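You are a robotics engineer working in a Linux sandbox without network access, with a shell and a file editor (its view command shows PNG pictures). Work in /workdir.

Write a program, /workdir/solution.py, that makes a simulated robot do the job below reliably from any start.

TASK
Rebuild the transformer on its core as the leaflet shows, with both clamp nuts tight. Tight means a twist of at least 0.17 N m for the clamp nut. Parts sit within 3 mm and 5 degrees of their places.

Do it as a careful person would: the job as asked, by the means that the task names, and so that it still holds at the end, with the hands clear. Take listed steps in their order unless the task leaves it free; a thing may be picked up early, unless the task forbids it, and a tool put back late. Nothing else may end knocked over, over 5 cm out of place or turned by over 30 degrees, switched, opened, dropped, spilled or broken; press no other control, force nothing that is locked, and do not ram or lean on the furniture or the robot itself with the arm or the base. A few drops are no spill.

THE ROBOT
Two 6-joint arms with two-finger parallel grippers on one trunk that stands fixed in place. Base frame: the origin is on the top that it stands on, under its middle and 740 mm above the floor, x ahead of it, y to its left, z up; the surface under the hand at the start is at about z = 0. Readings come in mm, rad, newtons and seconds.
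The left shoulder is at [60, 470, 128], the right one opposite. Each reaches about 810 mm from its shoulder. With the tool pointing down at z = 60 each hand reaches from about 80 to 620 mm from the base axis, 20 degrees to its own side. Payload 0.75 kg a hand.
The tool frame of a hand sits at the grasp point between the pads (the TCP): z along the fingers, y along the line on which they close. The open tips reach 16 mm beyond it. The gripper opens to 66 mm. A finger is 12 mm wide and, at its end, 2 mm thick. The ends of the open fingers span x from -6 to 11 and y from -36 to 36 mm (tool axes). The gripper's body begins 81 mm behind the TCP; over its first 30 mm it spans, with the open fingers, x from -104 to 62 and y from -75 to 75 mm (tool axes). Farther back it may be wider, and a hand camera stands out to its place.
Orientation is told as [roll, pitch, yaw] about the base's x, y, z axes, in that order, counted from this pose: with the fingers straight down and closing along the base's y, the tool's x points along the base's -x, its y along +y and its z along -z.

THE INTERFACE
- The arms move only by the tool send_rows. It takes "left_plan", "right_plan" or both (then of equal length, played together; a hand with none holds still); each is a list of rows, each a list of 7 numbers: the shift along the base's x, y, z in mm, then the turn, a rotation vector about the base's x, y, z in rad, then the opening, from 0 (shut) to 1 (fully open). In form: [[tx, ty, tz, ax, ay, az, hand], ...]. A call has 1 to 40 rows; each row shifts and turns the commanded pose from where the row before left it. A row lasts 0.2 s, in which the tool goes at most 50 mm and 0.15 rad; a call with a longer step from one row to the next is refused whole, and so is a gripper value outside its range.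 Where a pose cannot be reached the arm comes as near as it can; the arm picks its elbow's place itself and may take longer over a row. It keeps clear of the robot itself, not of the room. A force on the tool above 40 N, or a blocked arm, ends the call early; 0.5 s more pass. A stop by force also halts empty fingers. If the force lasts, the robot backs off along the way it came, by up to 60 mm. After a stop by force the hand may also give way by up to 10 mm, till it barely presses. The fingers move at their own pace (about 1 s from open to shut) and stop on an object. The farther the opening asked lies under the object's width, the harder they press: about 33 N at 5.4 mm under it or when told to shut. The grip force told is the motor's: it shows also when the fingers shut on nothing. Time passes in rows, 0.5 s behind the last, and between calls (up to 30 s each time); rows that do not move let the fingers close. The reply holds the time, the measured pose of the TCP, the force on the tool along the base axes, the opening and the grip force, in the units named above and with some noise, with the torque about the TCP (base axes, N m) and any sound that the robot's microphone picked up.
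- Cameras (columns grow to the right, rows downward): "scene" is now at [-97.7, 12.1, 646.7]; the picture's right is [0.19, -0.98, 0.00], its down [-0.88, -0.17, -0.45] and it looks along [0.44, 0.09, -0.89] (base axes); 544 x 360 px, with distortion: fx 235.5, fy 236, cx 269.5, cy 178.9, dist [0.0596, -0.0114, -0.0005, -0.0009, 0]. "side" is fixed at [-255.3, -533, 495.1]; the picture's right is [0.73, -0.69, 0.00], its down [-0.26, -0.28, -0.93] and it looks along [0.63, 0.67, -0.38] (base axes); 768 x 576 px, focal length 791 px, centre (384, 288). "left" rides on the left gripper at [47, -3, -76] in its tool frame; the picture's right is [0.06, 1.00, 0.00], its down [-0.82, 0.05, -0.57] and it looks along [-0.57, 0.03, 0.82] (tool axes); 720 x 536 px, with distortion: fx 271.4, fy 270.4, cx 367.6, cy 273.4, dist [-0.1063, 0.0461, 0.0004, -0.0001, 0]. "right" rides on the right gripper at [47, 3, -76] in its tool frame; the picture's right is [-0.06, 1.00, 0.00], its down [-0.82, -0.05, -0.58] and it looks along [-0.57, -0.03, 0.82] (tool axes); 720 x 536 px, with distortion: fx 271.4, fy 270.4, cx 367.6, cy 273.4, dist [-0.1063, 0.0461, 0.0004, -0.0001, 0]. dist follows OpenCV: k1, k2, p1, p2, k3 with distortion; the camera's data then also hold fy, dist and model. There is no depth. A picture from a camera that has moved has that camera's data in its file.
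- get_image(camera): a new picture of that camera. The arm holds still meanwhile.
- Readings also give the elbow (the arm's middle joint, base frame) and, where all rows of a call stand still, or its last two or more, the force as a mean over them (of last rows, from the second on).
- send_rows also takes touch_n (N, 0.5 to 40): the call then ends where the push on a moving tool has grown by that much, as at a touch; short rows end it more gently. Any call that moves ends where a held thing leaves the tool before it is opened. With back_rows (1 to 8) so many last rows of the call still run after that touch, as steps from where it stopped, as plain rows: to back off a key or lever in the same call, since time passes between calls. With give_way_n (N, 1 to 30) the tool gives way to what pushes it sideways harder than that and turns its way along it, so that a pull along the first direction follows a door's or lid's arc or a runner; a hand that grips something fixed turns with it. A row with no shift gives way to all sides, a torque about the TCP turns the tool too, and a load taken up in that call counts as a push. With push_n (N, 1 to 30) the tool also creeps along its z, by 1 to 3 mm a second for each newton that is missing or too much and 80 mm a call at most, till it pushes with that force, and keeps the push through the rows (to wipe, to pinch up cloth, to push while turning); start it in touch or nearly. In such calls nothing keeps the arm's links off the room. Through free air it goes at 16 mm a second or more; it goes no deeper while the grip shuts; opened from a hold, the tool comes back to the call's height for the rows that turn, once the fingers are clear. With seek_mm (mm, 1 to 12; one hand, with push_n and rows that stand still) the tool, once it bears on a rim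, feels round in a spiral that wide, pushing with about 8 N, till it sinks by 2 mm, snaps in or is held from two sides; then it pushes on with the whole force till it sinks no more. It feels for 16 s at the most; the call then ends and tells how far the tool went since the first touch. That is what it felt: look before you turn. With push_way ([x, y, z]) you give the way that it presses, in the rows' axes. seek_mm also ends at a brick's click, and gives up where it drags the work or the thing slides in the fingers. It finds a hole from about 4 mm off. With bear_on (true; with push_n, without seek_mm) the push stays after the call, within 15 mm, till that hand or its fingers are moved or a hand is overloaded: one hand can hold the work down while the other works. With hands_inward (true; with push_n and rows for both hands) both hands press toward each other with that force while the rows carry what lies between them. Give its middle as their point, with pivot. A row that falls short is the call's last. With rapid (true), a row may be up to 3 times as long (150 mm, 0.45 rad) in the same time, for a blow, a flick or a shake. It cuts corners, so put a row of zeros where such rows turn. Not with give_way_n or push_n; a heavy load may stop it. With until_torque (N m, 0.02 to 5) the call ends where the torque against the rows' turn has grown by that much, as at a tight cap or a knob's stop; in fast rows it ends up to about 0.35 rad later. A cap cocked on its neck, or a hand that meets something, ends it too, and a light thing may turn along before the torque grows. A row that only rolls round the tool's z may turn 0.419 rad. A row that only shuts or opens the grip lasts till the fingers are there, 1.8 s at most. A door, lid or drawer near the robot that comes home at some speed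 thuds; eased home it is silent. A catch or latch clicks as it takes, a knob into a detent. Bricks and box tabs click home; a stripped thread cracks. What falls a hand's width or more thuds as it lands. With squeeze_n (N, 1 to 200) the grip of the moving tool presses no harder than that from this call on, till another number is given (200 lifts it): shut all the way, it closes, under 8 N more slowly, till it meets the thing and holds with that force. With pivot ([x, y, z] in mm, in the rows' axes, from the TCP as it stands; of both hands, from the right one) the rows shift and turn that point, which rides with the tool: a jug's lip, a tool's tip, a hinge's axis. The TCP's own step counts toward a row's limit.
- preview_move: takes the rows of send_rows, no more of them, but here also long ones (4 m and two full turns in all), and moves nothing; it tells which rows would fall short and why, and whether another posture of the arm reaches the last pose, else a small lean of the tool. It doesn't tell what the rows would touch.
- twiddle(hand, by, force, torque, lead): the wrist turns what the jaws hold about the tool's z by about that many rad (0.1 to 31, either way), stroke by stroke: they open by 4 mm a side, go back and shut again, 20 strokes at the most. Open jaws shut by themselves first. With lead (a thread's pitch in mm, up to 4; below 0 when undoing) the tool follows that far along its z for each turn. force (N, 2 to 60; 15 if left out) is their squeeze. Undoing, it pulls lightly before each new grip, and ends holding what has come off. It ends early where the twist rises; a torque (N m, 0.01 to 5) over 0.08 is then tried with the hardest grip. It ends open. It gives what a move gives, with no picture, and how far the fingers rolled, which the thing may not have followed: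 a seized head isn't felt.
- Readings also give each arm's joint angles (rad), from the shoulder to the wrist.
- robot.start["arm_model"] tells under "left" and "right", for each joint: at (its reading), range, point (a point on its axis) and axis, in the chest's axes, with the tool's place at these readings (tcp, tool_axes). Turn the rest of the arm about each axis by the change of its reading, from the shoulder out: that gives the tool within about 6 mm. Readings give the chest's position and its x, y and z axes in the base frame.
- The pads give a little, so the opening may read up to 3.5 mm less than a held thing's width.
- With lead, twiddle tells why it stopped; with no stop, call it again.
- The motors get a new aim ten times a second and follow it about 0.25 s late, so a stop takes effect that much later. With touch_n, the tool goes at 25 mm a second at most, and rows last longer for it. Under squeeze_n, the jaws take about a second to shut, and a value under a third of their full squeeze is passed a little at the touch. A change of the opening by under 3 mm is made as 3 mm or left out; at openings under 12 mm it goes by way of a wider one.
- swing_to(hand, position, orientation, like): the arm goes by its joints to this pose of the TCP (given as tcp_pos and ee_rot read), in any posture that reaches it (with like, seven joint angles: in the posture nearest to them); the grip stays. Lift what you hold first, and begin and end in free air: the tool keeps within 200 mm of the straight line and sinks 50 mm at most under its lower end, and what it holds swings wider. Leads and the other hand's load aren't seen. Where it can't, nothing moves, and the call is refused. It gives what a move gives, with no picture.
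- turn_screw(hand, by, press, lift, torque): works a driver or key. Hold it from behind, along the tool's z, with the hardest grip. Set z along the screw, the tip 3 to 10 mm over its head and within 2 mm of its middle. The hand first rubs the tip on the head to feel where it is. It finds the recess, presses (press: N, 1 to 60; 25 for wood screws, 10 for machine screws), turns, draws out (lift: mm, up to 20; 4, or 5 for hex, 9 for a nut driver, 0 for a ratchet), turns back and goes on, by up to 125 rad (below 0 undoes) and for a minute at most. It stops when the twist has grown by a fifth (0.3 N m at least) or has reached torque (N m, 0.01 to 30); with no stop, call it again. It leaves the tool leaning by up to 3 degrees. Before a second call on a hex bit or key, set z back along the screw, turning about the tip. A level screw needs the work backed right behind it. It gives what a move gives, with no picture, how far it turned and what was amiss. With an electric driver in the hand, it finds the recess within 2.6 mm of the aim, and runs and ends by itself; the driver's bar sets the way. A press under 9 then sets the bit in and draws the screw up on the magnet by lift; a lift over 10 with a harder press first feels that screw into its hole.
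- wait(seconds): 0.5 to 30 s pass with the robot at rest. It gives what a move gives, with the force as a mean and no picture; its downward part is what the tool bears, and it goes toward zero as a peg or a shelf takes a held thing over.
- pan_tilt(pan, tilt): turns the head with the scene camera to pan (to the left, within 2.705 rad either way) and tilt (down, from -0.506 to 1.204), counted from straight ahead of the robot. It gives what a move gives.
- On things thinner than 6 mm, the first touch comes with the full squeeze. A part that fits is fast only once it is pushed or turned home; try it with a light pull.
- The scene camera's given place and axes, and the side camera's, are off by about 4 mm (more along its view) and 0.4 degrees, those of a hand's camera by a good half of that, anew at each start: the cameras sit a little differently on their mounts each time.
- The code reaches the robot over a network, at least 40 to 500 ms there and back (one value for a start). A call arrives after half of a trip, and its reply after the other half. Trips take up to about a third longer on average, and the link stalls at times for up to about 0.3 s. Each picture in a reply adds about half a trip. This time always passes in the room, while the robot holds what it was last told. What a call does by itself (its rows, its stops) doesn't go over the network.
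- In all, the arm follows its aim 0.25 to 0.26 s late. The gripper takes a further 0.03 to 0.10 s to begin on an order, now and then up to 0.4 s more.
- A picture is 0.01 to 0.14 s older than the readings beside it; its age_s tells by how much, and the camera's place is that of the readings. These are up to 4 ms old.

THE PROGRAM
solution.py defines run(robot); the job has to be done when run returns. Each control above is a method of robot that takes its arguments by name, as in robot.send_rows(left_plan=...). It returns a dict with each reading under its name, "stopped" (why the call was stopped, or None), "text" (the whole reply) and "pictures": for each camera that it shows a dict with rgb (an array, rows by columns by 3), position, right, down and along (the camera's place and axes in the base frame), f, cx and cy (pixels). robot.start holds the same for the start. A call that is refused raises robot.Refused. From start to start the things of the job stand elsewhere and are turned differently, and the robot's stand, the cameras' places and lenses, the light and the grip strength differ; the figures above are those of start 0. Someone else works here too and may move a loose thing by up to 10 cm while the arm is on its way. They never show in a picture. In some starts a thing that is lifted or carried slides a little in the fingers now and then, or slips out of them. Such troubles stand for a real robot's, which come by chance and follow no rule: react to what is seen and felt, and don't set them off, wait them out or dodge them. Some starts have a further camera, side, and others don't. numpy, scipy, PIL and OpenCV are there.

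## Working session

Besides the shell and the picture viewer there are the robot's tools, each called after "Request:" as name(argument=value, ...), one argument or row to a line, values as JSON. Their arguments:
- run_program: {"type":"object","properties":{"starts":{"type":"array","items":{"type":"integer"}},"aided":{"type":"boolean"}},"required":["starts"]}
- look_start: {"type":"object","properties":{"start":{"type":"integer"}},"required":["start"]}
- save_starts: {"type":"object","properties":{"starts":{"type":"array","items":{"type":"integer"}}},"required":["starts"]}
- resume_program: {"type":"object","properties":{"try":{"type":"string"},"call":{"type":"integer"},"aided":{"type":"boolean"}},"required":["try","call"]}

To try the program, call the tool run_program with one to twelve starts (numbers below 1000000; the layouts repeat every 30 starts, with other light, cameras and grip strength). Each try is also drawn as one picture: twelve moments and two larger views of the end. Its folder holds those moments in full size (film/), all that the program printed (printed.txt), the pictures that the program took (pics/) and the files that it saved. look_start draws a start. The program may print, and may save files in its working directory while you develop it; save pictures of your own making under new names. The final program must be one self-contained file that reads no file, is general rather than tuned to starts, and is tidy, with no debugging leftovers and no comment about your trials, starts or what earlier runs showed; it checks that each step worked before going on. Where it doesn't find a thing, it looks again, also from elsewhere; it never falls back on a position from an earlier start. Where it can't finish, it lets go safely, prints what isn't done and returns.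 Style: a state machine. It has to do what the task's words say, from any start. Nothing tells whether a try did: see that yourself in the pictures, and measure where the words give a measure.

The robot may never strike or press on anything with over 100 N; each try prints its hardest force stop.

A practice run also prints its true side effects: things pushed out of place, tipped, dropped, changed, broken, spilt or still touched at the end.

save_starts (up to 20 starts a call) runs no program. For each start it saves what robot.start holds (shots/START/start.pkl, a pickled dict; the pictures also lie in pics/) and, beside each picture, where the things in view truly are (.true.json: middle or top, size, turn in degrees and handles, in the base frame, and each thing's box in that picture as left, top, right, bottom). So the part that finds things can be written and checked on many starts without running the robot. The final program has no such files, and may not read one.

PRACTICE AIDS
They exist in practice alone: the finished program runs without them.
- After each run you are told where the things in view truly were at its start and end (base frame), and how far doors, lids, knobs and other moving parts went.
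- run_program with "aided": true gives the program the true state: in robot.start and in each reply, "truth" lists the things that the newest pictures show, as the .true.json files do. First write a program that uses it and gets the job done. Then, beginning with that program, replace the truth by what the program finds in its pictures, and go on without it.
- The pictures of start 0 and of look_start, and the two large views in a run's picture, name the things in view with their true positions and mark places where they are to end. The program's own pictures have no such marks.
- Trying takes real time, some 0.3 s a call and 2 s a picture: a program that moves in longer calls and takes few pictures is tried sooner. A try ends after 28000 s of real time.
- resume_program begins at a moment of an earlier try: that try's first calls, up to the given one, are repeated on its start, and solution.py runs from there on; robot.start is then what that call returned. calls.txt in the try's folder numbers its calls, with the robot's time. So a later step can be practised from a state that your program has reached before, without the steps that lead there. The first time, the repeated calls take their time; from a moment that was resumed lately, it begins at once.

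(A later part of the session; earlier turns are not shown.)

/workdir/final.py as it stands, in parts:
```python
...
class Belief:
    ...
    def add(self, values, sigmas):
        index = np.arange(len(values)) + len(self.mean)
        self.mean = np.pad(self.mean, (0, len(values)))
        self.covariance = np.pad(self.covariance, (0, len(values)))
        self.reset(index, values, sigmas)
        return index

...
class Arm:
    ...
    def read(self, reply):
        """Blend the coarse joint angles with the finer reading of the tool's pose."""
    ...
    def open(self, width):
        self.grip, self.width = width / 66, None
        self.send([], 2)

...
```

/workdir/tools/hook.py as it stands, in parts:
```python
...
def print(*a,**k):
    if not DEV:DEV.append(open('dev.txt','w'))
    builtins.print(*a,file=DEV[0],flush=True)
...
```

```bash
cd /workdir && cat src/a_geometry.py src/e_arm.py src/d_chain.py
```

```text
"""Rebuilds the transformer on its core: bare winding, shunts, taped winding, yoke, clamp bar and both nuts.

The things are found by fitting edge models to the pictures, which also calibrates the arms. A planner picks arm and
grasp for each part, and the state machine in Job takes, aligns, seats and checks one part after the other.
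"""

import math
from collections import namedtuple
from contextlib import suppress
from enum import Enum, auto
from functools import cached_property, lru_cache, reduce
from itertools import product
from operator import itemgetter

import cv2
import numpy as np
from scipy.spatial import ConvexHull, cKDTree
from scipy.spatial.transform import Rotation

UP = np.array([0.0, 0.0, 1.0])
DOWN = np.diag([-1.0, 1.0, -1.0])          # tool axes with the fingers straight down
QUARTER = math.pi / 2
rad, norm, first = math.radians, np.linalg.norm, itemgetter(0)


# ---------------------------------------------------------------- geometry

def rotation(vector):
    return cv2.Rodrigues(np.asarray(vector, float))[0]


def rotvec(matrix):
    return Rotation.from_matrix(matrix[:3, :3]).as_rotvec()


def pose(place=(0, 0, 0), axes=None):
    T = np.eye(4)
    T[:3, 3] = place
    if axes is not None:
        T[:3, :3] = axes
    return T


def flat_pose(x, y, yaw, z=0.0):
    return pose((x, y, z), rotation((0, 0, yaw)))


def tool_pose(place, yaw, lean=(0, 0)):
    """A pose with the fingers down, turned by yaw and then leaned by a level rotation vector."""
    return pose(place, rotation((*lean, 0)) @ rotation((0, 0, yaw)) @ DOWN)


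def inverse(T):
    return pose(-T[:3, :3].T @ T[:3, 3], T[:3, :3].T)


def apply(T, points):
    return np.asarray(points, float) @ T[:3, :3].T + T[:3, 3]


def shifted(T, shift):
    return pose(T[:3, 3] + shift, T[:3, :3])


def backed(T, distance):
    """A tool pose drawn back as nearly upward as can be without moving along the line on which the fingers close."""
    return shifted(T, distance * unit(UP - T[2, 1] * T[:3, 1]))


def at_height(T, z):
    return pose((*T[:2, 3], z), T[:3, :3])


def yaw_of(T):
    return math.atan2(T[1, 0], T[0, 0])


def lean_of(T):
    """Angle between a frame's z axis and the vertical line."""
    return math.acos(min(1.0, abs(T[2, 2])))


def wrap(angle, period=2 * math.pi):
    return (angle + period / 2) % period - period / 2


def unit(v):
    return v / np.maximum(norm(v, axis=-1, keepdims=True), 1e-9)


def difference(goal, now):
    """Shift and rotation vector that take one pose to the other."""
    return np.r_[goal[:3, 3] - now[:3, 3], rotvec(goal[:3, :3] @ now[:3, :3].T)]


def stepped(T, step):
    return pose(T[:3, 3] + step[:3], rotation(step[3:]) @ T[:3, :3])


def screw(twist):
    """The rigid motion of a twist (velocity of the origin, angular velocity)."""
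    v, w = twist[:3], twist[3:]
    angle = max(norm(w), 1e-6)
    wv = np.cross(w, v)
    return pose(v + wv * (1 - math.cos(angle)) / angle ** 2
                + np.cross(w, wv) * (angle - math.sin(angle)) / angle ** 3, rotation(w))


def freedoms(frame, sigmas):
    """Twists along and about a frame's axes, each scaled by its standard deviation (mm, degrees)."""
    axes, origin = frame[:3, :3].T, frame[:3, 3]
    shifts = [np.r_[a, 0, 0, 0] * s for a, s in zip(axes, sigmas[:3]) if s]
    turns = [np.r_[np.cross(origin, a), a] * rad(s) for a, s in zip(axes, sigmas[3:]) if s]
    return np.array(shifts + turns)


class Trouble(Exception):
    """A step didn't work."""


class Belief:
    """A Kalman filter over the arms' calibration errors and the places of the things on the table."""

    def __init__(self):
        self.mean, self.covariance = np.zeros(0), np.zeros((0, 0))

    def add(self, values, sigmas):
        index = np.arange(len(values)) + len(self.mean)
        self.mean = np.pad(self.mean, (0, len(values)))
        self.covariance = np.pad(self.covariance, (0, len(values)))
        self.reset(index, values, sigmas)
        return index

    def reset(self, index, values, sigmas):
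        self.mean[index] = values
        self.covariance[index] = self.covariance[:, index] = 0
        self.covariance[index, index] = np.square(sigmas)

    def derive(self, index, values, sigmas, source, slopes):
        """Start variables afresh whose errors also follow, by these slopes, those of the source variables."""
        self.reset(index, values, sigmas)
        shared = slopes @ self.covariance[source]
        self.covariance[index] += shared
        self.covariance[:, index] += shared.T
        self.covariance[np.ix_(index, index)] += shared[:, source] @ slopes.T

    def loosen(self, index, sigmas):
        self.covariance[index, index] += np.square(sigmas)

    def spread(self, index, twists, noise):
        """Six twists that span what the given variables and the noise leave open."""
        S = twists.T @ self.covariance[np.ix_(index, index)] @ twists + noise.T @ noise
        return np.linalg.cholesky(S).T

    def update(self, index, twists, free, fit):
        """Take in a Fit that was made along the twists of spread."""
        gain = self.covariance[:, index] @ twists @ np.linalg.inv(free)
        change = gain @ fit.amounts
        self.mean += change
        self.covariance -= gain @ (np.eye(6) - np.linalg.inv(fit.information)) @ gain.T
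        self.covariance += np.diag((0.03 * change) ** 2)


JOINT_ERRORS = np.array([25, 12, 20, 45, 35, 30]) / 1000
MOUNT_ERRORS = (2.2, 2.2, 3.0, 0.25, 0.25, 0.25)
PICTURE_NOISE = (0.4, 0.4, 0.4, 0.12, 0.12, 0.12)
READING_WEIGHTS = 1 / np.array([0.08] * 3 + [0.0006] * 9)
ROW_TURN = 0.13
TRIM_LIMIT = np.array([20, 50, 60, 25, 45, 40]) / 1000
LEAST_STRETCH, EASY_STRETCH, FULL_STRETCH = 200, 555, 597       # from the shoulder to the wrist
EASY_MOMENT, MOST_MOMENT = 10.8, 11.4       # N m that the shoulder has to lift
MOST_OVERHANG = 95                          # a wall may stand close beside the robot
SHOULDER_STIFFNESS = 180000                 # N mm for each rad
FINE_JOINTS = [0, 1, 4]                     # waist, shoulder and wrist pitch


class Arm:
    """One arm with its camera. Poses are true ones: the calibration errors are taken out."""

    def __init__(self, robot, side, belief):
        start = robot.start
        self.robot, self.side, self.belief = robot, side, belief
        self.chain = Chain(start["arm_model"][side], np.array(start["chest position"]))
        self.roll_sign = np.sign(self.chain.axes[5] @ self.chain.tool[:3, 2])
        self.index = belief.add(np.zeros(12), [*JOINT_ERRORS, *np.ones(6)])
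        self.way = np.zeros(6)              # the way each joint last turned, against its friction
        self.free_trim = np.zeros(6)        # the trim with nothing in the hand
        self.grip = 1.0
        self.width = None                   # of the thing that it holds
        self.calibrated = False
        self.read(start)
        self.aim = pose(self.chain.forward(self.q + self.lag(self.q))[:3, 3], DOWN)
        self.given_mount = inverse(self.chain.forward(self.q)) @ View(start["pictures"][side]).camera

    def read(self, reply):
        """Blend the coarse joint angles with the finer reading of the tool's pose."""
        get = lambda name: np.array(reply[f"{self.side}_{name}"], float)
        q = np.delete(get("joint angles"), 2)
        told = pose(get("tcp_pos"), Rotation.from_euler("xyz", get("ee_rot")).as_matrix() @ DOWN)
        rows = np.vstack([self.chain.jacobian(q), np.eye(6)]) * READING_WEIGHTS[:, None]
        error = np.r_[difference(told, self.chain.forward(q)), np.zeros(6)] * READING_WEIGHTS
        self.q = q + np.linalg.lstsq(rows, error, rcond=None)[0]
        self.opening, self.reply = float(get("opening")), reply
        self.push, self.twist = get("force")[2], -get("wrist_torque") @ told[:3, 2]

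    @property
    def offsets(self):
        return self.belief.mean[self.index[:6]]

    @property
    def tool(self):
        return self.chain.forward(self.q + self.offsets)

    @property
    def mount(self):
        return self.given_mount @ screw(self.belief.mean[self.index[6:]] @ freedoms(np.eye(4), MOUNT_ERRORS))

    @property
    def camera(self):
        return self.tool @ self.mount

    def joints_for(self, T):
        return self.chain.solve(T) - self.offsets

    @property
    def camera_twists(self):
        """How each calibration error moves the camera."""
        return np.vstack([self.chain.twists(self.q + self.offsets), freedoms(self.camera, MOUNT_ERRORS)])

    def stretch(self, T):
        return norm(self.chain.wrist(T) - self.chain.shoulder)

    def overhang(self, T):
        """How far the back of the upper arm swings out sideways beyond the shoulder."""
        if norm((self.chain.wrist(T) - self.chain.shoulder)[:2]) > 330:
            return 0.0
        waist, shoulder = self.chain.solve(T)[:2]
        return (25 - 300 * math.sin(shoulder)) * math.sin(waist) + 20 * math.cos(waist)

    def strain(self, T, weight=0.0):
        """Zero for an easy pose, about one at the end of the arm's reach or strength, infinite beyond."""
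        wrist, tool = self.chain.wrist(T) - self.chain.shoulder, T[:3, 3] - self.chain.shoulder
        stretch, moment = norm(wrist), (13.2 * norm(wrist[:2]) + (3.4 + weight) * norm(tool[:2])) / 1000
        if not LEAST_STRETCH < stretch < FULL_STRETCH or moment > MOST_MOMENT or self.overhang(T) > MOST_OVERHANG:
            return math.inf
        q, spare = self.joints_for(T), np.array([0.15] * 5 + [0.15 + 0.5 * lean_of(T)])
        if (q < self.chain.range[:, 0] + spare).any() or (q > self.chain.range[:, 1] - spare).any() or q[4] < 0.4:
            return math.inf
        return ((max(0, stretch - EASY_STRETCH) / (FULL_STRETCH - EASY_STRETCH)) ** 2
                + (max(0, moment - EASY_MOMENT) / (MOST_MOMENT - EASY_MOMENT)) ** 2 + 0.01 * q[5] ** 2)

    def within_reach(self, T):
        """The pose, leaned about the TCP if the arm is too short for it, too bent, or has no room behind it."""
        axis = unit(np.cross(T[:3, 3] - self.chain.shoulder, UP))
        for _ in range(120):
            too_bent = lean_of(T) > 0.3 and self.chain.solve(T)[4] > self.chain.range[4, 1] - 0.1
            outward = int(too_bent or self.stretch(T) > FULL_STRETCH) - int(self.overhang(T) > MOST_OVERHANG)
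            if not outward or lean_of(T) > 1.2:
                break
            T = pose(T[:3, 3], rotation(0.01 * outward * axis) @ T[:3, :3])
        return T

    def view(self):
        view = View(self.robot.get_image(camera=self.side)["pictures"][self.side])
        view.camera = self.camera
        return view

    def lag(self, q):
        """How far each joint's aim has to lead it, against gravity and friction."""
        reach = norm((self.chain.wrist(self.chain.forward(q)) - self.chain.shoulder)[:2])
        sag = np.array([0, 3.3 - reach / 26, -3 - reach / 37, 0, 0, 0])
        friction = np.array([1.5, reach / 40, 6, 1.5, 2.5, 1.5])
        return (sag + self.way * friction) / 1000

    @property
    def trim(self):
        """How much more the aim leads the joints now than lag expects."""
        return np.clip(self.chain.solve(self.aim) - self.q - self.lag(self.q), -TRIM_LIMIT, TRIM_LIMIT)

    def send(self, aims, rest=1, row_turn=0.149, **options):
        """Command these poses in turn, and rest for some rows. Gives True at the stop that the options ask for."""
        rows = []
        for last, aim in zip([self.aim, *aims], aims):
            step = difference(aim, last)
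            count = math.ceil(max(norm(step[:3]) / 49, norm(step[3:]) / row_turn, 1))
            rows += [step / count] * count
        rows += [np.zeros(6)] * rest
        for k in range(0, len(rows), 40):
            plan = [[*map(float, row), self.grip] for row in rows[k:k + 40]]
            self.read(self.robot.send_rows(**{f"{self.side}_plan": plan}, **options))
            self.aim = reduce(stepped, rows[k:k + 40], self.aim)
            stopped, fell_short = self.reply["stopped"] or "", "out of reach" in self.reply["text"]
            if stopped or fell_short:
                self.way[:] = 0
                self.aim = self.chain.forward(self.q + self.lag(self.q))
            if self.width and ("left the tool" in stopped or self.opening < self.width - 4.5):
                self.width = None
                raise Trouble("the part slipped out of the fingers")
            if "grew" in stopped:
                return True
            if stopped:
                raise Trouble(f"the {self.side} hand met something")
            if fell_short:
                break
        return False

    def follow(self, path):
        """Go through joint postures, taking up each joint's play where it turns back."""
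        trim, aims = self.trim, []
        for last, q in zip([self.q, *path], path):
            self.way = np.where(abs(q - last) > 0.001, np.sign(q - last), self.way)
            aims.append(self.chain.forward(q + self.lag(q) + trim))
        self.send(aims)

    def line(self, start, goal, pace):
        """Poses from one to another, swinging round the shoulder; the wrist rolls within its range."""
        ends, centre = [], self.chain.shoulder * (1, 1, 0)
        for T in (start, goal):
            lean = np.cross(-UP, T[:3, 2])
            lean = unit(lean) * math.acos(np.clip(-T[2, 2], -1, 1))
            yaw = yaw_of(rotation(-lean) @ T[:3, :3] @ DOWN)
            x, y, z = T[:3, 3] - centre
            rolled = math.atan2(*(self.chain.wrist(T) - centre)[1::-1]) - self.roll_sign * self.chain.solve(T)[5]
            ends.append(np.r_[math.hypot(x, y), z, math.atan2(y, x), lean[:2], rolled + wrap(yaw - rolled)])
        a, b = ends
        length = math.hypot(*(b - a)[:2], (b - a)[2] * max(a[0], b[0]))
        count = math.ceil(max(length / pace, norm(b[3:] - a[3:]) / ROW_TURN, 1))
        return [self.within_reach(tool_pose(centre + (r * math.cos(w), r * math.sin(w), z), yaw, lean))
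                for r, z, w, *lean, yaw in np.linspace(a, b, count + 1)[1:]]

    def move(self, *goals, pace=30):
        """Go through the goals, with a halt at each corner."""
        poses = []
        for start, goal in zip([self.tool, *goals], goals):
            poses += poses[-1:] + self.line(start, goal, pace)
        self.follow([self.joints_for(T) for T in poses])

    def relax(self):
        """Stop pressing on anything."""
        self.way[:] = 0
        self.send([self.chain.forward(self.q + self.lag(self.q) + self.free_trim)])

    @property
    def rolled(self):
        """The angle of the wrist's last joint, counted about the tool's z."""
        return self.roll_sign * self.q[5]

    def roll(self, angle, pace=0.4, rest=2, **options):
        angles = np.linspace(0, angle, math.ceil(abs(angle) / pace) + 1)[1:]
        return self.send([self.aim @ flat_pose(0, 0, part) for part in angles], rest, 0.41, **options)

    def nudge(self, goal, point, tolerance, height_tolerance=1.2, tries=14):
        """Bring a point in the tool's frame to its goal, with one joint for each direction."""
        for attempt in range(tries):
            here = apply(self.tool, point)
            twists = self.chain.twists(self.q + self.offsets)[FINE_JOINTS]
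            J = (twists[:, :3] + np.cross(twists[:, 3:], here)).T
            turns = np.linalg.solve(J, apply(goal, point) - here)
            across, down, outward = turns * norm(J, axis=0)
            slack = tolerance * (1 + attempt / tries)
            wanted = np.array([abs(across) > slack, abs(down) > height_tolerance, abs(outward) > slack])
            if not wanted.any():
                return True
            q = self.q.copy()
            q[FINE_JOINTS] += turns * wanted * (0.8, 0.6, 0.8)
            self.follow([q])
        return False

    def dip(self, depth):
        """Lower the tool by the shoulder alone, which leaves it in line; gives how far it sank."""
        before = self.tool[2, 3]
        step = np.eye(6)[1] * depth / norm((self.tool[:3, 3] - self.chain.shoulder)[:2])
        self.follow([self.q + step * share for share in (0.5, 1)])
        return before - self.tool[2, 3]

    def sink(self, remaining, steer=lambda: None):
        """Lower the hand in small steps till nothing remains or it rests on something."""
        backlog = 0.0
        while remaining() > 0 and backlog < (4 if self.push > 5 else 8):
            steer()
            backlog = max(0.0, backlog + 2.2 - 1.15 * self.dip(2.2))

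    def press(self, force):
        """Bear down by the shoulder alone, which doesn't make the fingertips skid."""
        reach = norm((self.tool[:3, 3] - self.chain.shoulder)[:2])
        for _ in range(7):
            if self.push > force - 2:
                break
            turn = np.eye(6)[1] * min(force - self.push, 10) * reach / SHOULDER_STIFFNESS
            self.send([self.chain.forward(self.chain.solve(self.aim) + share * turn) for share in (0.5, 1)], 3)

    def open(self, width):
        self.grip, self.width = width / 66, None
        self.send([], 2)

    def close(self, width):
        """Shut the fingers; gives True if they hold a thing of this width."""
        self.grip, self.free_trim = 0.0, self.trim
        self.send([], 2)
        self.width = width if -3.5 < self.opening - width < 2 else None
        return self.width is not None


# ---------------------------------------------------------------- the arms

def turn_between(axis, u, v):
    """The angle about an axis that takes the direction u to v."""
    return math.atan2(axis @ np.cross(u, v), u @ v - (axis @ u) * (axis @ v))


class Chain:
    """Forward and inverse kinematics of one six-joint arm with a spherical wrist."""

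    def __init__(self, model, chest):
        real = [i for i, axis in enumerate(model["axis"]) if any(axis)]
        self.at, self.range = np.array(model["at"])[real], np.array(model["range"])[real]
        self.axes = unit(np.array(model["axis"])[real])
        self.points = np.array(model["point"])[real] + chest
        u, _, v = np.linalg.svd(np.array(model["tool_axes"]).T)
        self.tool = pose(np.array(model["tcp"]) + chest, u @ v)
        self.shoulder = self.points[1]

    def links(self, q):
        """The rigid motion of each link from the model's posture."""
        moves = [np.eye(4)]
        for axis, point, angle in zip(self.axes, self.points, q - self.at):
            R = rotation(axis * angle)
            moves.append(moves[-1] @ pose(point - R @ point, R))
        return moves[1:]

    def forward(self, q):
        return self.links(q)[-1] @ self.tool

    def twists(self, q):
        """Each joint's twist in the base frame."""
        moves = self.links(q)
        axes = np.array([T[:3, :3] @ a for T, a in zip(moves, self.axes)])
        points = np.array([apply(T, p) for T, p in zip(moves, self.points)])
        return np.c_[np.cross(points, axes), axes]

    def jacobian(self, q):
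        """How the joints shift the TCP and turn the tool."""
        twists = self.twists(q)
        return np.c_[twists[:, :3] + np.cross(twists[:, 3:], self.forward(q)[:3, 3]), twists[:, 3:]].T

    def wrist(self, T):
        return apply(T @ inverse(self.tool), self.points[4])

    def solve(self, T):
        """Joint angles for a tool pose, elbow up; the arm is left stretched for a pose out of reach."""
        a, (_, shoulder, elbow, _, wrist, _) = self.axes, self.points
        upper, fore, goal = elbow - shoulder, wrist - elbow, self.wrist(T) - shoulder
        t0 = turn_between(a[0], upper + fore, goal)
        bend = turn_between(a[2], upper, fore)
        cosine = (goal @ goal - upper @ upper - fore @ fore) / (2 * norm(upper) * norm(fore))
        t2 = math.copysign(math.acos(np.clip(cosine, -1, 1)), bend) - bend
        t1 = turn_between(a[1], upper + rotation(a[2] * t2) @ fore, rotation(-a[0] * t0) @ goal)
        arm = rotation(a[0] * t0) @ rotation(a[1] * t1) @ rotation(a[2] * t2)
        rest = arm.T @ T[:3, :3] @ self.tool[:3, :3].T
        bend = turn_between(a[4], a[3], a[5])
        t4 = math.copysign(math.acos(np.clip(a[3] @ rest @ a[5], -1, 1)), bend) - bend
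        t3 = turn_between(a[3], rotation(a[4] * t4) @ a[5], rest @ a[5])
        t5 = turn_between(a[5], a[4], (rotation(a[3] * t3) @ rotation(a[4] * t4)).T @ rest @ a[4])
        return wrap(self.at + (t0, t1, t2, t3, t4, t5))
```

```bash
cd /workdir && cat > /tmp/unused.py <<'EOF'
import ast,re,collections
src=open('/workdir/final.py').read();t=ast.parse(src)
names=collections.Counter(re.findall(r'[A-Za-z_]\w*',src))
defs=set()
for n in ast.walk(t):
    if isinstance(n,(ast.FunctionDef,ast.ClassDef)):defs.add(n.name)
    elif isinstance(n,ast.Name) and isinstance(n.ctx,ast.Store):defs.add(n.id)
    elif isinstance(n,ast.Attribute) and isinstance(n.ctx,ast.Store):defs.add(n.attr)
    elif isinstance(n,ast.arg):defs.add(n.arg)
    elif isinstance(n,ast.alias):defs.add(n.asname or n.name)
print('used once:',sorted(d for d in defs if names[d]==1))
# unused locals / args per function
for f in ast.walk(t):
    if isinstance(f,ast.FunctionDef):
        st={n.id for n in ast.walk(f) if isinstance(n,ast.Name) and isinstance(n.ctx,ast.Store)}|{a.arg for a in f.args.args}
        ld={n.id for n in ast.walk(f) if isinstance(n,ast.Name) and isinstance(n.ctx,ast.Load)}
        u=st-ld-{'_','self'}
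        if u:print(f.name,u)
EOF
python /tmp/unused.py; python -m pyflakes final.py 2>&1 | head; grep -n "print(\|open(\|truth\|imwrite\|pickle\|start 0\|trial" final.py
```

```text
used once: ['__len__', 'align', 'calibrate', 'carry', 'check', 'finish', 'identify', 'insert', 'recover', 'review', 'run_nut', 'set_down', 'slide', 'tighten', 'verify']
python3.13: No module named pyflakes
1150:    def open(self, width):
1762:            print(f"{self.state.name}: {trouble}")
2029:            arm.open(self.trip.grasp.width + 7)
2033:            arm.open(self.trip.grasp.opening)
2142:            print(f"the {part.kind} rests on the rim")
2164:        arm.open(grasp.opening)
2212:        arm.open(44)
2290:                    arm.open(min(66, max(arm.opening + 6, self.trip.grasp.opening if self.trip else 0)))
2309:        print("Not done: " + "; ".join(undone) if undone else "Done: all parts are seated and both nuts are tight.")
```

```bash
cd /workdir && cat src/b_shapes.py src/c_zfind.py
```

```text
# ---------------------------------------------------------------- models of the parts

TABLE, FINGER, PLATE, IRON, STEEL, COPPER, TAPE, BLACK = range(8)
DARK = np.array([0, 1, 1, 1, 0, 0, 0, 1])            # materials that are always darker than the table
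REDNESS = np.array([0, 0, 0, 0, 0, 1, -1, 0])        # materials that stand out by being red or blue


def rectangle(x0, x1, y0, y1):
    return [(x0, y0), (x1, y0), (x1, y1), (x0, y1)]


def circle(x, y, r, n=24):
    return [(x + r * math.cos(a), y + r * math.sin(a)) for a in np.arange(n) * 2 * math.pi / n]


class Shape:
    """A rigid body made of convex solids, with sample points along its edges."""

    def __init__(self, spacing=2.0):
        self.spacing = spacing
        self.solids = []                    # (planes, material, corner points)
        self.edges = np.zeros((0, 13))      # point, tangent, two face normals, 1 for a mark on a face
        self.repeat = None                  # the shift by which the stripes of laminated iron repeat

    def hull(self, points, material):
        planes = np.unique(ConvexHull(points).equations.round(5), axis=0)
        self.solids.append((planes, material, np.asarray(points, float)))
        return self

    def line(self, a, b, n1, n2, mark=0):
        a, b = np.asarray(a, float), np.asarray(b, float)
        count = max(1, int(norm(b - a) / self.spacing + 0.4321))
        rows = [np.r_[a + (b - a) * (i + 0.5) / count, unit(b - a), n1, n2, mark] for i in range(count)]
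        self.edges = np.vstack([self.edges, rows])

    def prism(self, outline, z0, z1, material, edges=True):
        """An upright prism over a counter-clockwise outline."""
        corners = np.c_[outline, np.zeros(len(outline))]
        self.hull(np.vstack([corners + z0 * UP, corners + z1 * UP]), material)
        following = np.roll(corners, -1, axis=0)
        sides = unit(np.cross(following - corners, UP))
        for i in range(len(corners) if edges else 0):
            self.line(corners[i] + z1 * UP, following[i] + z1 * UP, sides[i], UP)
            self.line(corners[i] + z0 * UP, following[i] + z0 * UP, sides[i], -UP)
            self.line(corners[i] + z0 * UP, corners[i] + z1 * UP, sides[i], sides[i - 1])
        return self

    def hole(self, x, y, z, r, facing=UP):
        """The rim of a round hole in a level face."""
        rim = np.c_[circle(x, y, r, 20), np.full(20, z)]
        for a, b in zip(rim, np.roll(rim, -1, axis=0)):
            self.line(a, b, facing, facing, mark=1)
        return self

    @cached_property
    def corners(self):
        return np.vstack([points for _, _, points in self.solids])

    @cached_property
    def middle(self):
        return (self.corners.min(0) + self.corners.max(0)) / 2

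    def lowest(self, T):
        return apply(T, self.corners)[:, 2].min()

    def tipped(self, turn):
        """The pose in which it stands over the origin after this turn."""
        corners = self.corners @ rotation(turn).T
        middle = (corners.min(0) + corners.max(0)) / 2
        return pose((-middle[0], -middle[1], -corners[:, 2].min()), rotation(turn))

    def on_edge(self, turn):
        """The same body after a turn, as a shape of its own."""
        T, shape = self.tipped(turn), Shape(self.spacing)
        for _, material, points in self.solids:
            shape.hull(apply(T, points), material)
        directions = self.edges[:, 3:12].reshape(-1, 3, 3) @ T[:3, :3].T
        shape.edges = np.c_[apply(T, self.edges[:, :3]), directions.reshape(-1, 9), self.edges[:, 12]]
        return shape

    @cached_property
    def cloud(self):
        """Points all over the surface."""
        clouds = [self.corners, self.edges[::2, :3]]
        for planes, _, corners in self.solids:
            low, high = corners.min(0), corners.max(0)
            step = 2 * self.spacing + 1
            axes = [np.linspace(a, b, int((b - a) / step) + 2) for a, b in zip(low, high)]
            points = np.stack(np.meshgrid(*axes), -1).reshape(-1, 3)
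            heights = points @ planes[:, :3].T + planes[:, 3]
            height, face = heights.max(1), planes[heights.argmax(1), :3]
            keep = (height < 0.01) & (height > -step / 1.5) & (face[:, 2] > -0.9)
            clouds.append((points - height[:, None] * face)[keep])
        return np.vstack(clouds)

    @cached_property
    def creases(self):
        """The sharp edges, without those where two of its solids meet."""
        edges = self.edges[((self.edges[:, 6:9] * self.edges[:, 9:12]).sum(1) < 0.8) | (self.edges[:, 12] > 0)]
        for a, b in ((6, 9), (9, 6)):
            probes = edges[:, :3] + 0.9 * edges[:, a:a + 3] - 0.3 * edges[:, b:b + 3]
            edges = edges[np.min([(probes @ p[:, :3].T + p[:, 3]).max(1) for p, _, _ in self.solids], 0) > 0]
        return edges

    def clearance(self, T, cloud):
        """The distance, up to 40 mm, from this shape at a pose to the nearest point of a cloud."""
        local = T[:3, :3].T @ (cloud - T[:3, 3]).T
        around = lambda points, corners: points[:, ((points > corners.min(0)[:, None] - 40)
                                                    & (points < corners.max(0)[:, None] + 40)).all(0)]
        local = around(local, self.corners)
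        return min((planes[:, :3] @ around(local, corners) + planes[:, 3:]).max(0).min(initial=40)
                   for planes, _, corners in self.solids)


def cast(bodies, origin, rays):
    """Distance, material and face normal that each ray meets first among posed shapes."""
    depth = np.full(len(rays), np.inf)
    material = np.full(len(rays), TABLE)
    normal = np.zeros((len(rays), 3))
    for shape, T in bodies:
        start, ways = apply(inverse(T), origin), rays @ T[:3, :3]
        for planes, kind, _ in shape.solids:
            slope = ways @ planes[:, :3].T
            reach = -(planes[:, :3] @ start + planes[:, 3]) / np.where(slope == 0, 1e-12, slope)
            entries = np.where(slope < 0, reach, -np.inf)
            entry, leave = entries.max(1), np.where(slope < 0, np.inf, reach).min(1)
            hit = np.flatnonzero((entry < leave) & (entry > 0) & (entry < depth))
            depth[hit], material[hit] = entry[hit], kind
            normal[hit] = planes[entries[hit].argmax(1), :3] @ T[:3, :3].T
    return depth, material, normal


def finger_shape(opening):
    """Both fingers in the tool frame."""
    blade = [(7, 0, 17), (-4, 0, 17), (7, 2, 17), (-4, 2, 17),
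             (23, 6, -45), (-28, 7, -50), (21, 23, -43), (-26, 23, -50)]
    root = [(x, y, z) for x, z in ((27, -46), (29, -54), (16, -64), (0, -81), (-31, -81), (-31, -52), (18, -42))
            for y in (6, 29)]
    shape = Shape()
    for side in (1, -1):
        for points in (blade, root):
            shape.hull((np.array(points, float) + (0, opening / 2, 0)) * (1, side, 1), FINGER)
    return shape


@lru_cache(maxsize=None)
def hand_shape(opening):
    """The fingers, their rail, the wrist and the brackets of the cameras."""
    shape = finger_shape(opening)
    for outline, z0, z1 in ((rectangle(-34, 34, -72, 72), -115, -75), (rectangle(-42, 36, -36, 36), -225, -110),
                            (rectangle(30, 64, -18, 18), -100, -64), (rectangle(-106, -30, -26, 26), -150, -96)):
        shape.prism(outline, z0, z1, FINGER, edges=False)
    return shape


def finger_edges():
    """Those edges of the wide open fingers that stand out in the hand's camera."""
    shape = Shape(1.5)
    for side in (1, -1):
        corners = np.array([(6.15, 33.38, 17.73), (-2.23, 33.38, 17.73), (6.15, 41.21, 17.73),
                            (-28, 40.82, -50), (20, 56, -38), (20, 40.82, -38)]) * (1, side, 1)
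        near, far, outer, far_root, outer_root, _ = corners
        shape.hull(corners, BLACK)
        facing = (0.7, 0, -0.7)
        for a, b, share in ((far, far_root, 0.7), (outer, outer_root, 0.55), (near, far, 1)):
            shape.line(a, a + share * (b - a), facing, facing, mark=1)
    return shape


def core_shape():
    shape = Shape().prism(rectangle(-88, 88, -42, 42), 0, 6, PLATE).prism(rectangle(-48, 48, -16, 16), 6, 22, IRON)
    for x0, x1 in ((-48, -32), (-16, 16), (32, 48)):
        shape.prism(rectangle(x0, x1, -16, 16), 22, LEG_TOP, IRON)
    for x in (-STUD_X, STUD_X):
        shape.prism(circle(x, 0, 2.9), 6, STUD_TOP - 1.2, STEEL)
        shape.prism(circle(x, 0, 1.9), STUD_TOP - 1.2, STUD_TOP, STEEL)
    return shape


def winding_shape(material):
    corner = [(25 + 6 * math.cos(a), 23 + 6 * math.sin(a)) for a in np.linspace(0, math.pi / 2, 5)]
    end = [(17, -29), *((x, -y) for x, y in corner[::-1]), *corner, (17, 29)]
    shape = Shape()
    for side in (1, -1):
        shape.prism(side * np.array(end), 0, 19, material)
        shape.prism(side * np.array(rectangle(-17, 17, 17, 29)), 0, 19, material)
    return shape


def block_shape(length, width, height, material):
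    outline = rectangle(-length / 2, length / 2, -width / 2, width / 2)
    shape = Shape(1.5).prism(outline, 0, height, material)
    shape.repeat = np.array([0, 4, 0]) if material == IRON else None
    return shape


def nut_shape(wheel, collar):
    """A knurled wheel and a narrower collar, each between two heights."""
    shape = Shape(1.5).prism(circle(0, 0, 12.33, 36), *wheel, BLACK).hole(0, 0, 14, 3.3).hole(0, 0, 0, 3.3, -UP)
    return shape.prism(circle(0, 0, 7.5, 16), *collar, BLACK, edges=collar > wheel)


def leaflet_shape():
    """The leaflet on its stand; the origin is in the middle of its lower edge, x points behind it."""
    return Shape(4).hull([(x, y, z) for x, z in ((0, 0), (135, 265), (192, 0)) for y in (-210, 210)], STEEL)


def stand_shape(shoulders):
    """The feet of the arms and the head's pole."""
    shape = Shape(4).prism(circle(0, 0, 52, 12), 0, 80, FINGER, edges=False)
    shape.hull([(*p, z) for x, z in ((0, 80), (-107, 420)) for p in circle(x, 0, 26, 8)], FINGER)
    for x, y, _ in shoulders:
        shape.prism(circle(x, y, 122, 12), 0, 25, FINGER, edges=False)
        shape.prism(circle(x, y, 85, 12), 25, 140, FINGER, edges=False)
    return shape


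LEG_TOP, STUD_X, STUD_TOP = 70, 68, 106
WINDINGS = ("bare winding", "taped winding")
SHAPES = {
    "leaflet": leaflet_shape(),
    "core": core_shape(),
    "bare winding": winding_shape(COPPER),
    "taped winding": winding_shape(TAPE),
    "shunt": block_shape(14, 40, 9, IRON),
    "yoke": block_shape(96, 32, 16, IRON),
    "clamp bar": block_shape(160, 24, 10, STEEL).hole(-STUD_X, 0, 9.5, 4).hole(STUD_X, 0, 9.5, 4),
    "nut": nut_shape((4, 14), (0, 4)),
    "yoke on edge": block_shape(96, 16, 32, BLACK),
    "clamp bar on edge": block_shape(160, 10, 24, STEEL),
    "shunt on edge": block_shape(9, 40, 14, IRON),
    "nut upside down": nut_shape((0, 10), (10, 14)),
}
# The ways in which each kind can lie, with the turns that lead to them from the first.
LEVEL, ROLLED, PITCHED = (0, 0, 0), (QUARTER, 0, 0), (0, QUARTER, 0)
LIES = {
    **{kind: {kind: LEVEL, kind + " on edge": ROLLED, kind + " on end": PITCHED} for kind in WINDINGS},
    "shunt": {"shunt": LEVEL, "shunt on edge": PITCHED},
    "yoke": {"yoke": LEVEL, "yoke on edge": ROLLED},
    "clamp bar": {"clamp bar": LEVEL, "clamp bar on edge": ROLLED},
    "nut": {"nut upside down": LEVEL, "nut": (math.pi, 0, 0), "nut on edge": PITCHED},
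}
SHAPES.update({lie: SHAPES[next(iter(lies))].on_edge(turn)
               for lies in LIES.values() for lie, turn in lies.items() if lie not in SHAPES})


# ---------------------------------------------------------------- finding things on the table

CELL = 2.5
GRID = np.stack(np.meshgrid(np.arange(-30, 720, CELL), np.arange(-480, 480, CELL)), -1)
HEIGHTS = {"core": 6, "bare winding": 19, "taped winding": 19, "yoke": 16, "clamp bar": 10, "shunt": 9, "nut": 14}


def fill_hull(image, points):
    cv2.fillConvexPoly(image, cv2.convexHull(np.int32(np.rint(points * 16))), 1, shift=4)


class Survey:
    """What a view shows of the table, redrawn from straight above at any height."""

    def __init__(self, view, bodies):
        self.view, self.bodies = view, list(bodies)
        self.layers = {}
        logs, seen = self.layer(0), self.seen(0)
        self.table = np.median(logs[seen], axis=0) if seen.any() else np.zeros(2)
        level = np.uint8(np.clip(np.where(seen, logs[..., 0], self.table[0]) * 40, 0, 255))
        self.brightness = cv2.GaussianBlur(cv2.medianBlur(level, 101) / 40, (0, 0), 3)

    def layer(self, z):
        if z not in self.layers:
            pixels, eye = self.view.project(np.dstack([GRID, np.full(GRID.shape[:2], z)])), self.view.camera[:3, 3]
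            usable = self.view.inside(pixels) & (norm(GRID - eye[:2], axis=2) < 1.75 * eye[2])
            self.layers[z] = np.log(self.view.colours(pixels) + 8) @ CHANNELS.T, usable
        return self.layers[z][0]

    def seen(self, z):
        """Where the layer at this height is in the picture and not hidden by a known body."""
        eye = self.view.camera[:3, 3]
        hidden = np.zeros(GRID.shape[:2], np.uint8)
        for shape, T in self.bodies:
            for _, _, corners in shape.solids:
                sight = apply(T, corners) - eye
                shadow = eye + sight * (z - eye[2]) / np.minimum(sight[:, 2:], -10)
                fill_hull(hidden, (shadow[:, :2] - GRID[0, 0]) / CELL)
        return self.layers[z][1] & (cv2.dilate(hidden, np.ones((5, 5))) == 0)

    def evidence(self, kind):
        """How much each cell looks like this kind's footprint, both at its foot and at its top."""
        maps = []
        for z in (0, HEIGHTS[kind]):
            logs = self.layer(z)
            darker, redder = self.brightness - logs[..., 0], logs[..., 1] - self.table[1]
            maps.append({"bare winding": redder - 0.15, "taped winding": -redder - 0.3,
                         "clamp bar": np.minimum(np.hypot(darker, 1.5 * redder), 0.3),
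                         "core": np.minimum(darker, 0.45) - 0.15}.get(kind, darker))
        seen = np.float32(self.seen(0) & self.seen(HEIGHTS[kind]))
        return np.float32(np.maximum(np.minimum(*maps), 0)) * seen, seen

    def match(self, kind):
        """For each cell, the best correlation with the footprint over all turns, and that turn."""
        evidence, seen = self.evidence(kind)
        half = int(norm(SHAPES[kind].corners[:, :2], axis=1).max() / CELL) + 6
        yaws = np.linspace(0, math.pi, 1 if kind == "nut" else max(16, half), endpoint=False)
        scores = []
        for yaw in yaws:
            fine = np.zeros((4 * (2 * half + 1),) * 2, np.float32)
            for _, _, corners in SHAPES[kind].solids:
                fill_hull(fine, (apply(flat_pose(0, 0, yaw), corners)[:, :2] / CELL + half) * 4 + 1.5)
            footprint = cv2.resize(fine, None, fx=0.25, fy=0.25, interpolation=cv2.INTER_AREA)
            window = np.float32(cv2.GaussianBlur(footprint, (0, 0), 2) > 0.03)
            footprint = cv2.GaussianBlur(footprint, (0, 0), 0.8) * window
            total = lambda image, kernel: cv2.filter2D(image, -1, kernel, borderType=cv2.BORDER_CONSTANT)
            count = total(seen, window) + 1
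            e, f = total(evidence, window) / count, total(seen, footprint) / count
            ee, ff = total(evidence ** 2, window) / count, total(seen, footprint ** 2) / count
            correlation = (total(evidence, footprint) / count - e * f) / np.sqrt(
                (abs(ee - e * e) + 0.03 ** 2) * (abs(ff - f * f) + 0.002))
            scores.append(correlation * np.sqrt(abs(f) * count / footprint.sum()))
        return np.max(scores, 0), yaws[np.argmax(scores, 0)]

    def find(self, kinds, least_scores):
        """Places (kind, x, y, yaw, score) for the listed kinds: the large ones first, each hiding its cells."""
        found = []
        groups = (WINDINGS, ("core",), ("yoke", "clamp bar"), ("shunt", "nut"))
        for group, least in zip(groups, least_scores):
            wanted = [kind for kind in kinds if kind in group]
            matches = {kind: self.match(kind) for kind in set(wanted)}
            while wanted:
                kind = max(wanted, key=lambda k: matches[k][0].max())
                wanted.remove(kind)
                score, yaw = matches[kind]
                cell = np.unravel_index(score.argmax(), score.shape)
                if score[cell] < least:
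                    continue
                found.append((kind, *GRID[cell], yaw[cell], score[cell]))
                T = flat_pose(*found[-1][1:4])
                self.bodies.append((SHAPES[kind], T))
                size = abs(SHAPES[kind].corners[:, :2]).max(0) + 12
                taken = (abs((GRID - T[:2, 3]) @ T[:2, :2]) < size).all(-1)
                for score, _ in matches.values():
                    score[taken] = 0
        return found


def find_leaflet(view):
    """The leaflet's pose: along its edges the paper is less red than what lies round it."""
    redness = np.log(view.rgb + 8) @ CHANNELS[1]
    paper = np.clip(np.median(redness) - redness, -0.05, 0.12)
    edge = [(y, 0, 0, 1) for y in np.linspace(-195, 195, 20)]
    edge += [(side * 210, h, -side, 0) for side in (1, -1) for h in np.linspace(20, 170, 10)]
    edge = np.array(edge)
    best = np.array([520.0, 0, 0])
    for step, counts in ((16, (15, 20, 4)), (6, (3, 3, 3)), (3, (2, 2, 2))):
        axes = [np.arange(-n, n + 1) * s for n, s in zip(counts, (step, step, step / 200))]
        places = best + np.stack(np.meshgrid(*axes), -1).reshape(-1, 3)
        turn, scores = np.exp(1j * places[:, 2:]), 0
        for inward in (1, -1):
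            y, h = (edge[:, :2] + inward * (step + 3) * edge[:, 2:]).T
            level = (0.454 * h + 1j * y) * turn + places[:, :1] + 1j * places[:, 1:2]
            pixels = view.project(np.dstack([level.real, level.imag, 0.891 * h + 0 * level.real]))
            u, r = np.clip(np.rint(pixels), 0, view.size - 1).astype(int).transpose(2, 0, 1)
            scores = scores + inward * paper[r, u].mean(1)
        best = places[scores.argmax()]
    return flat_pose(*best)
```

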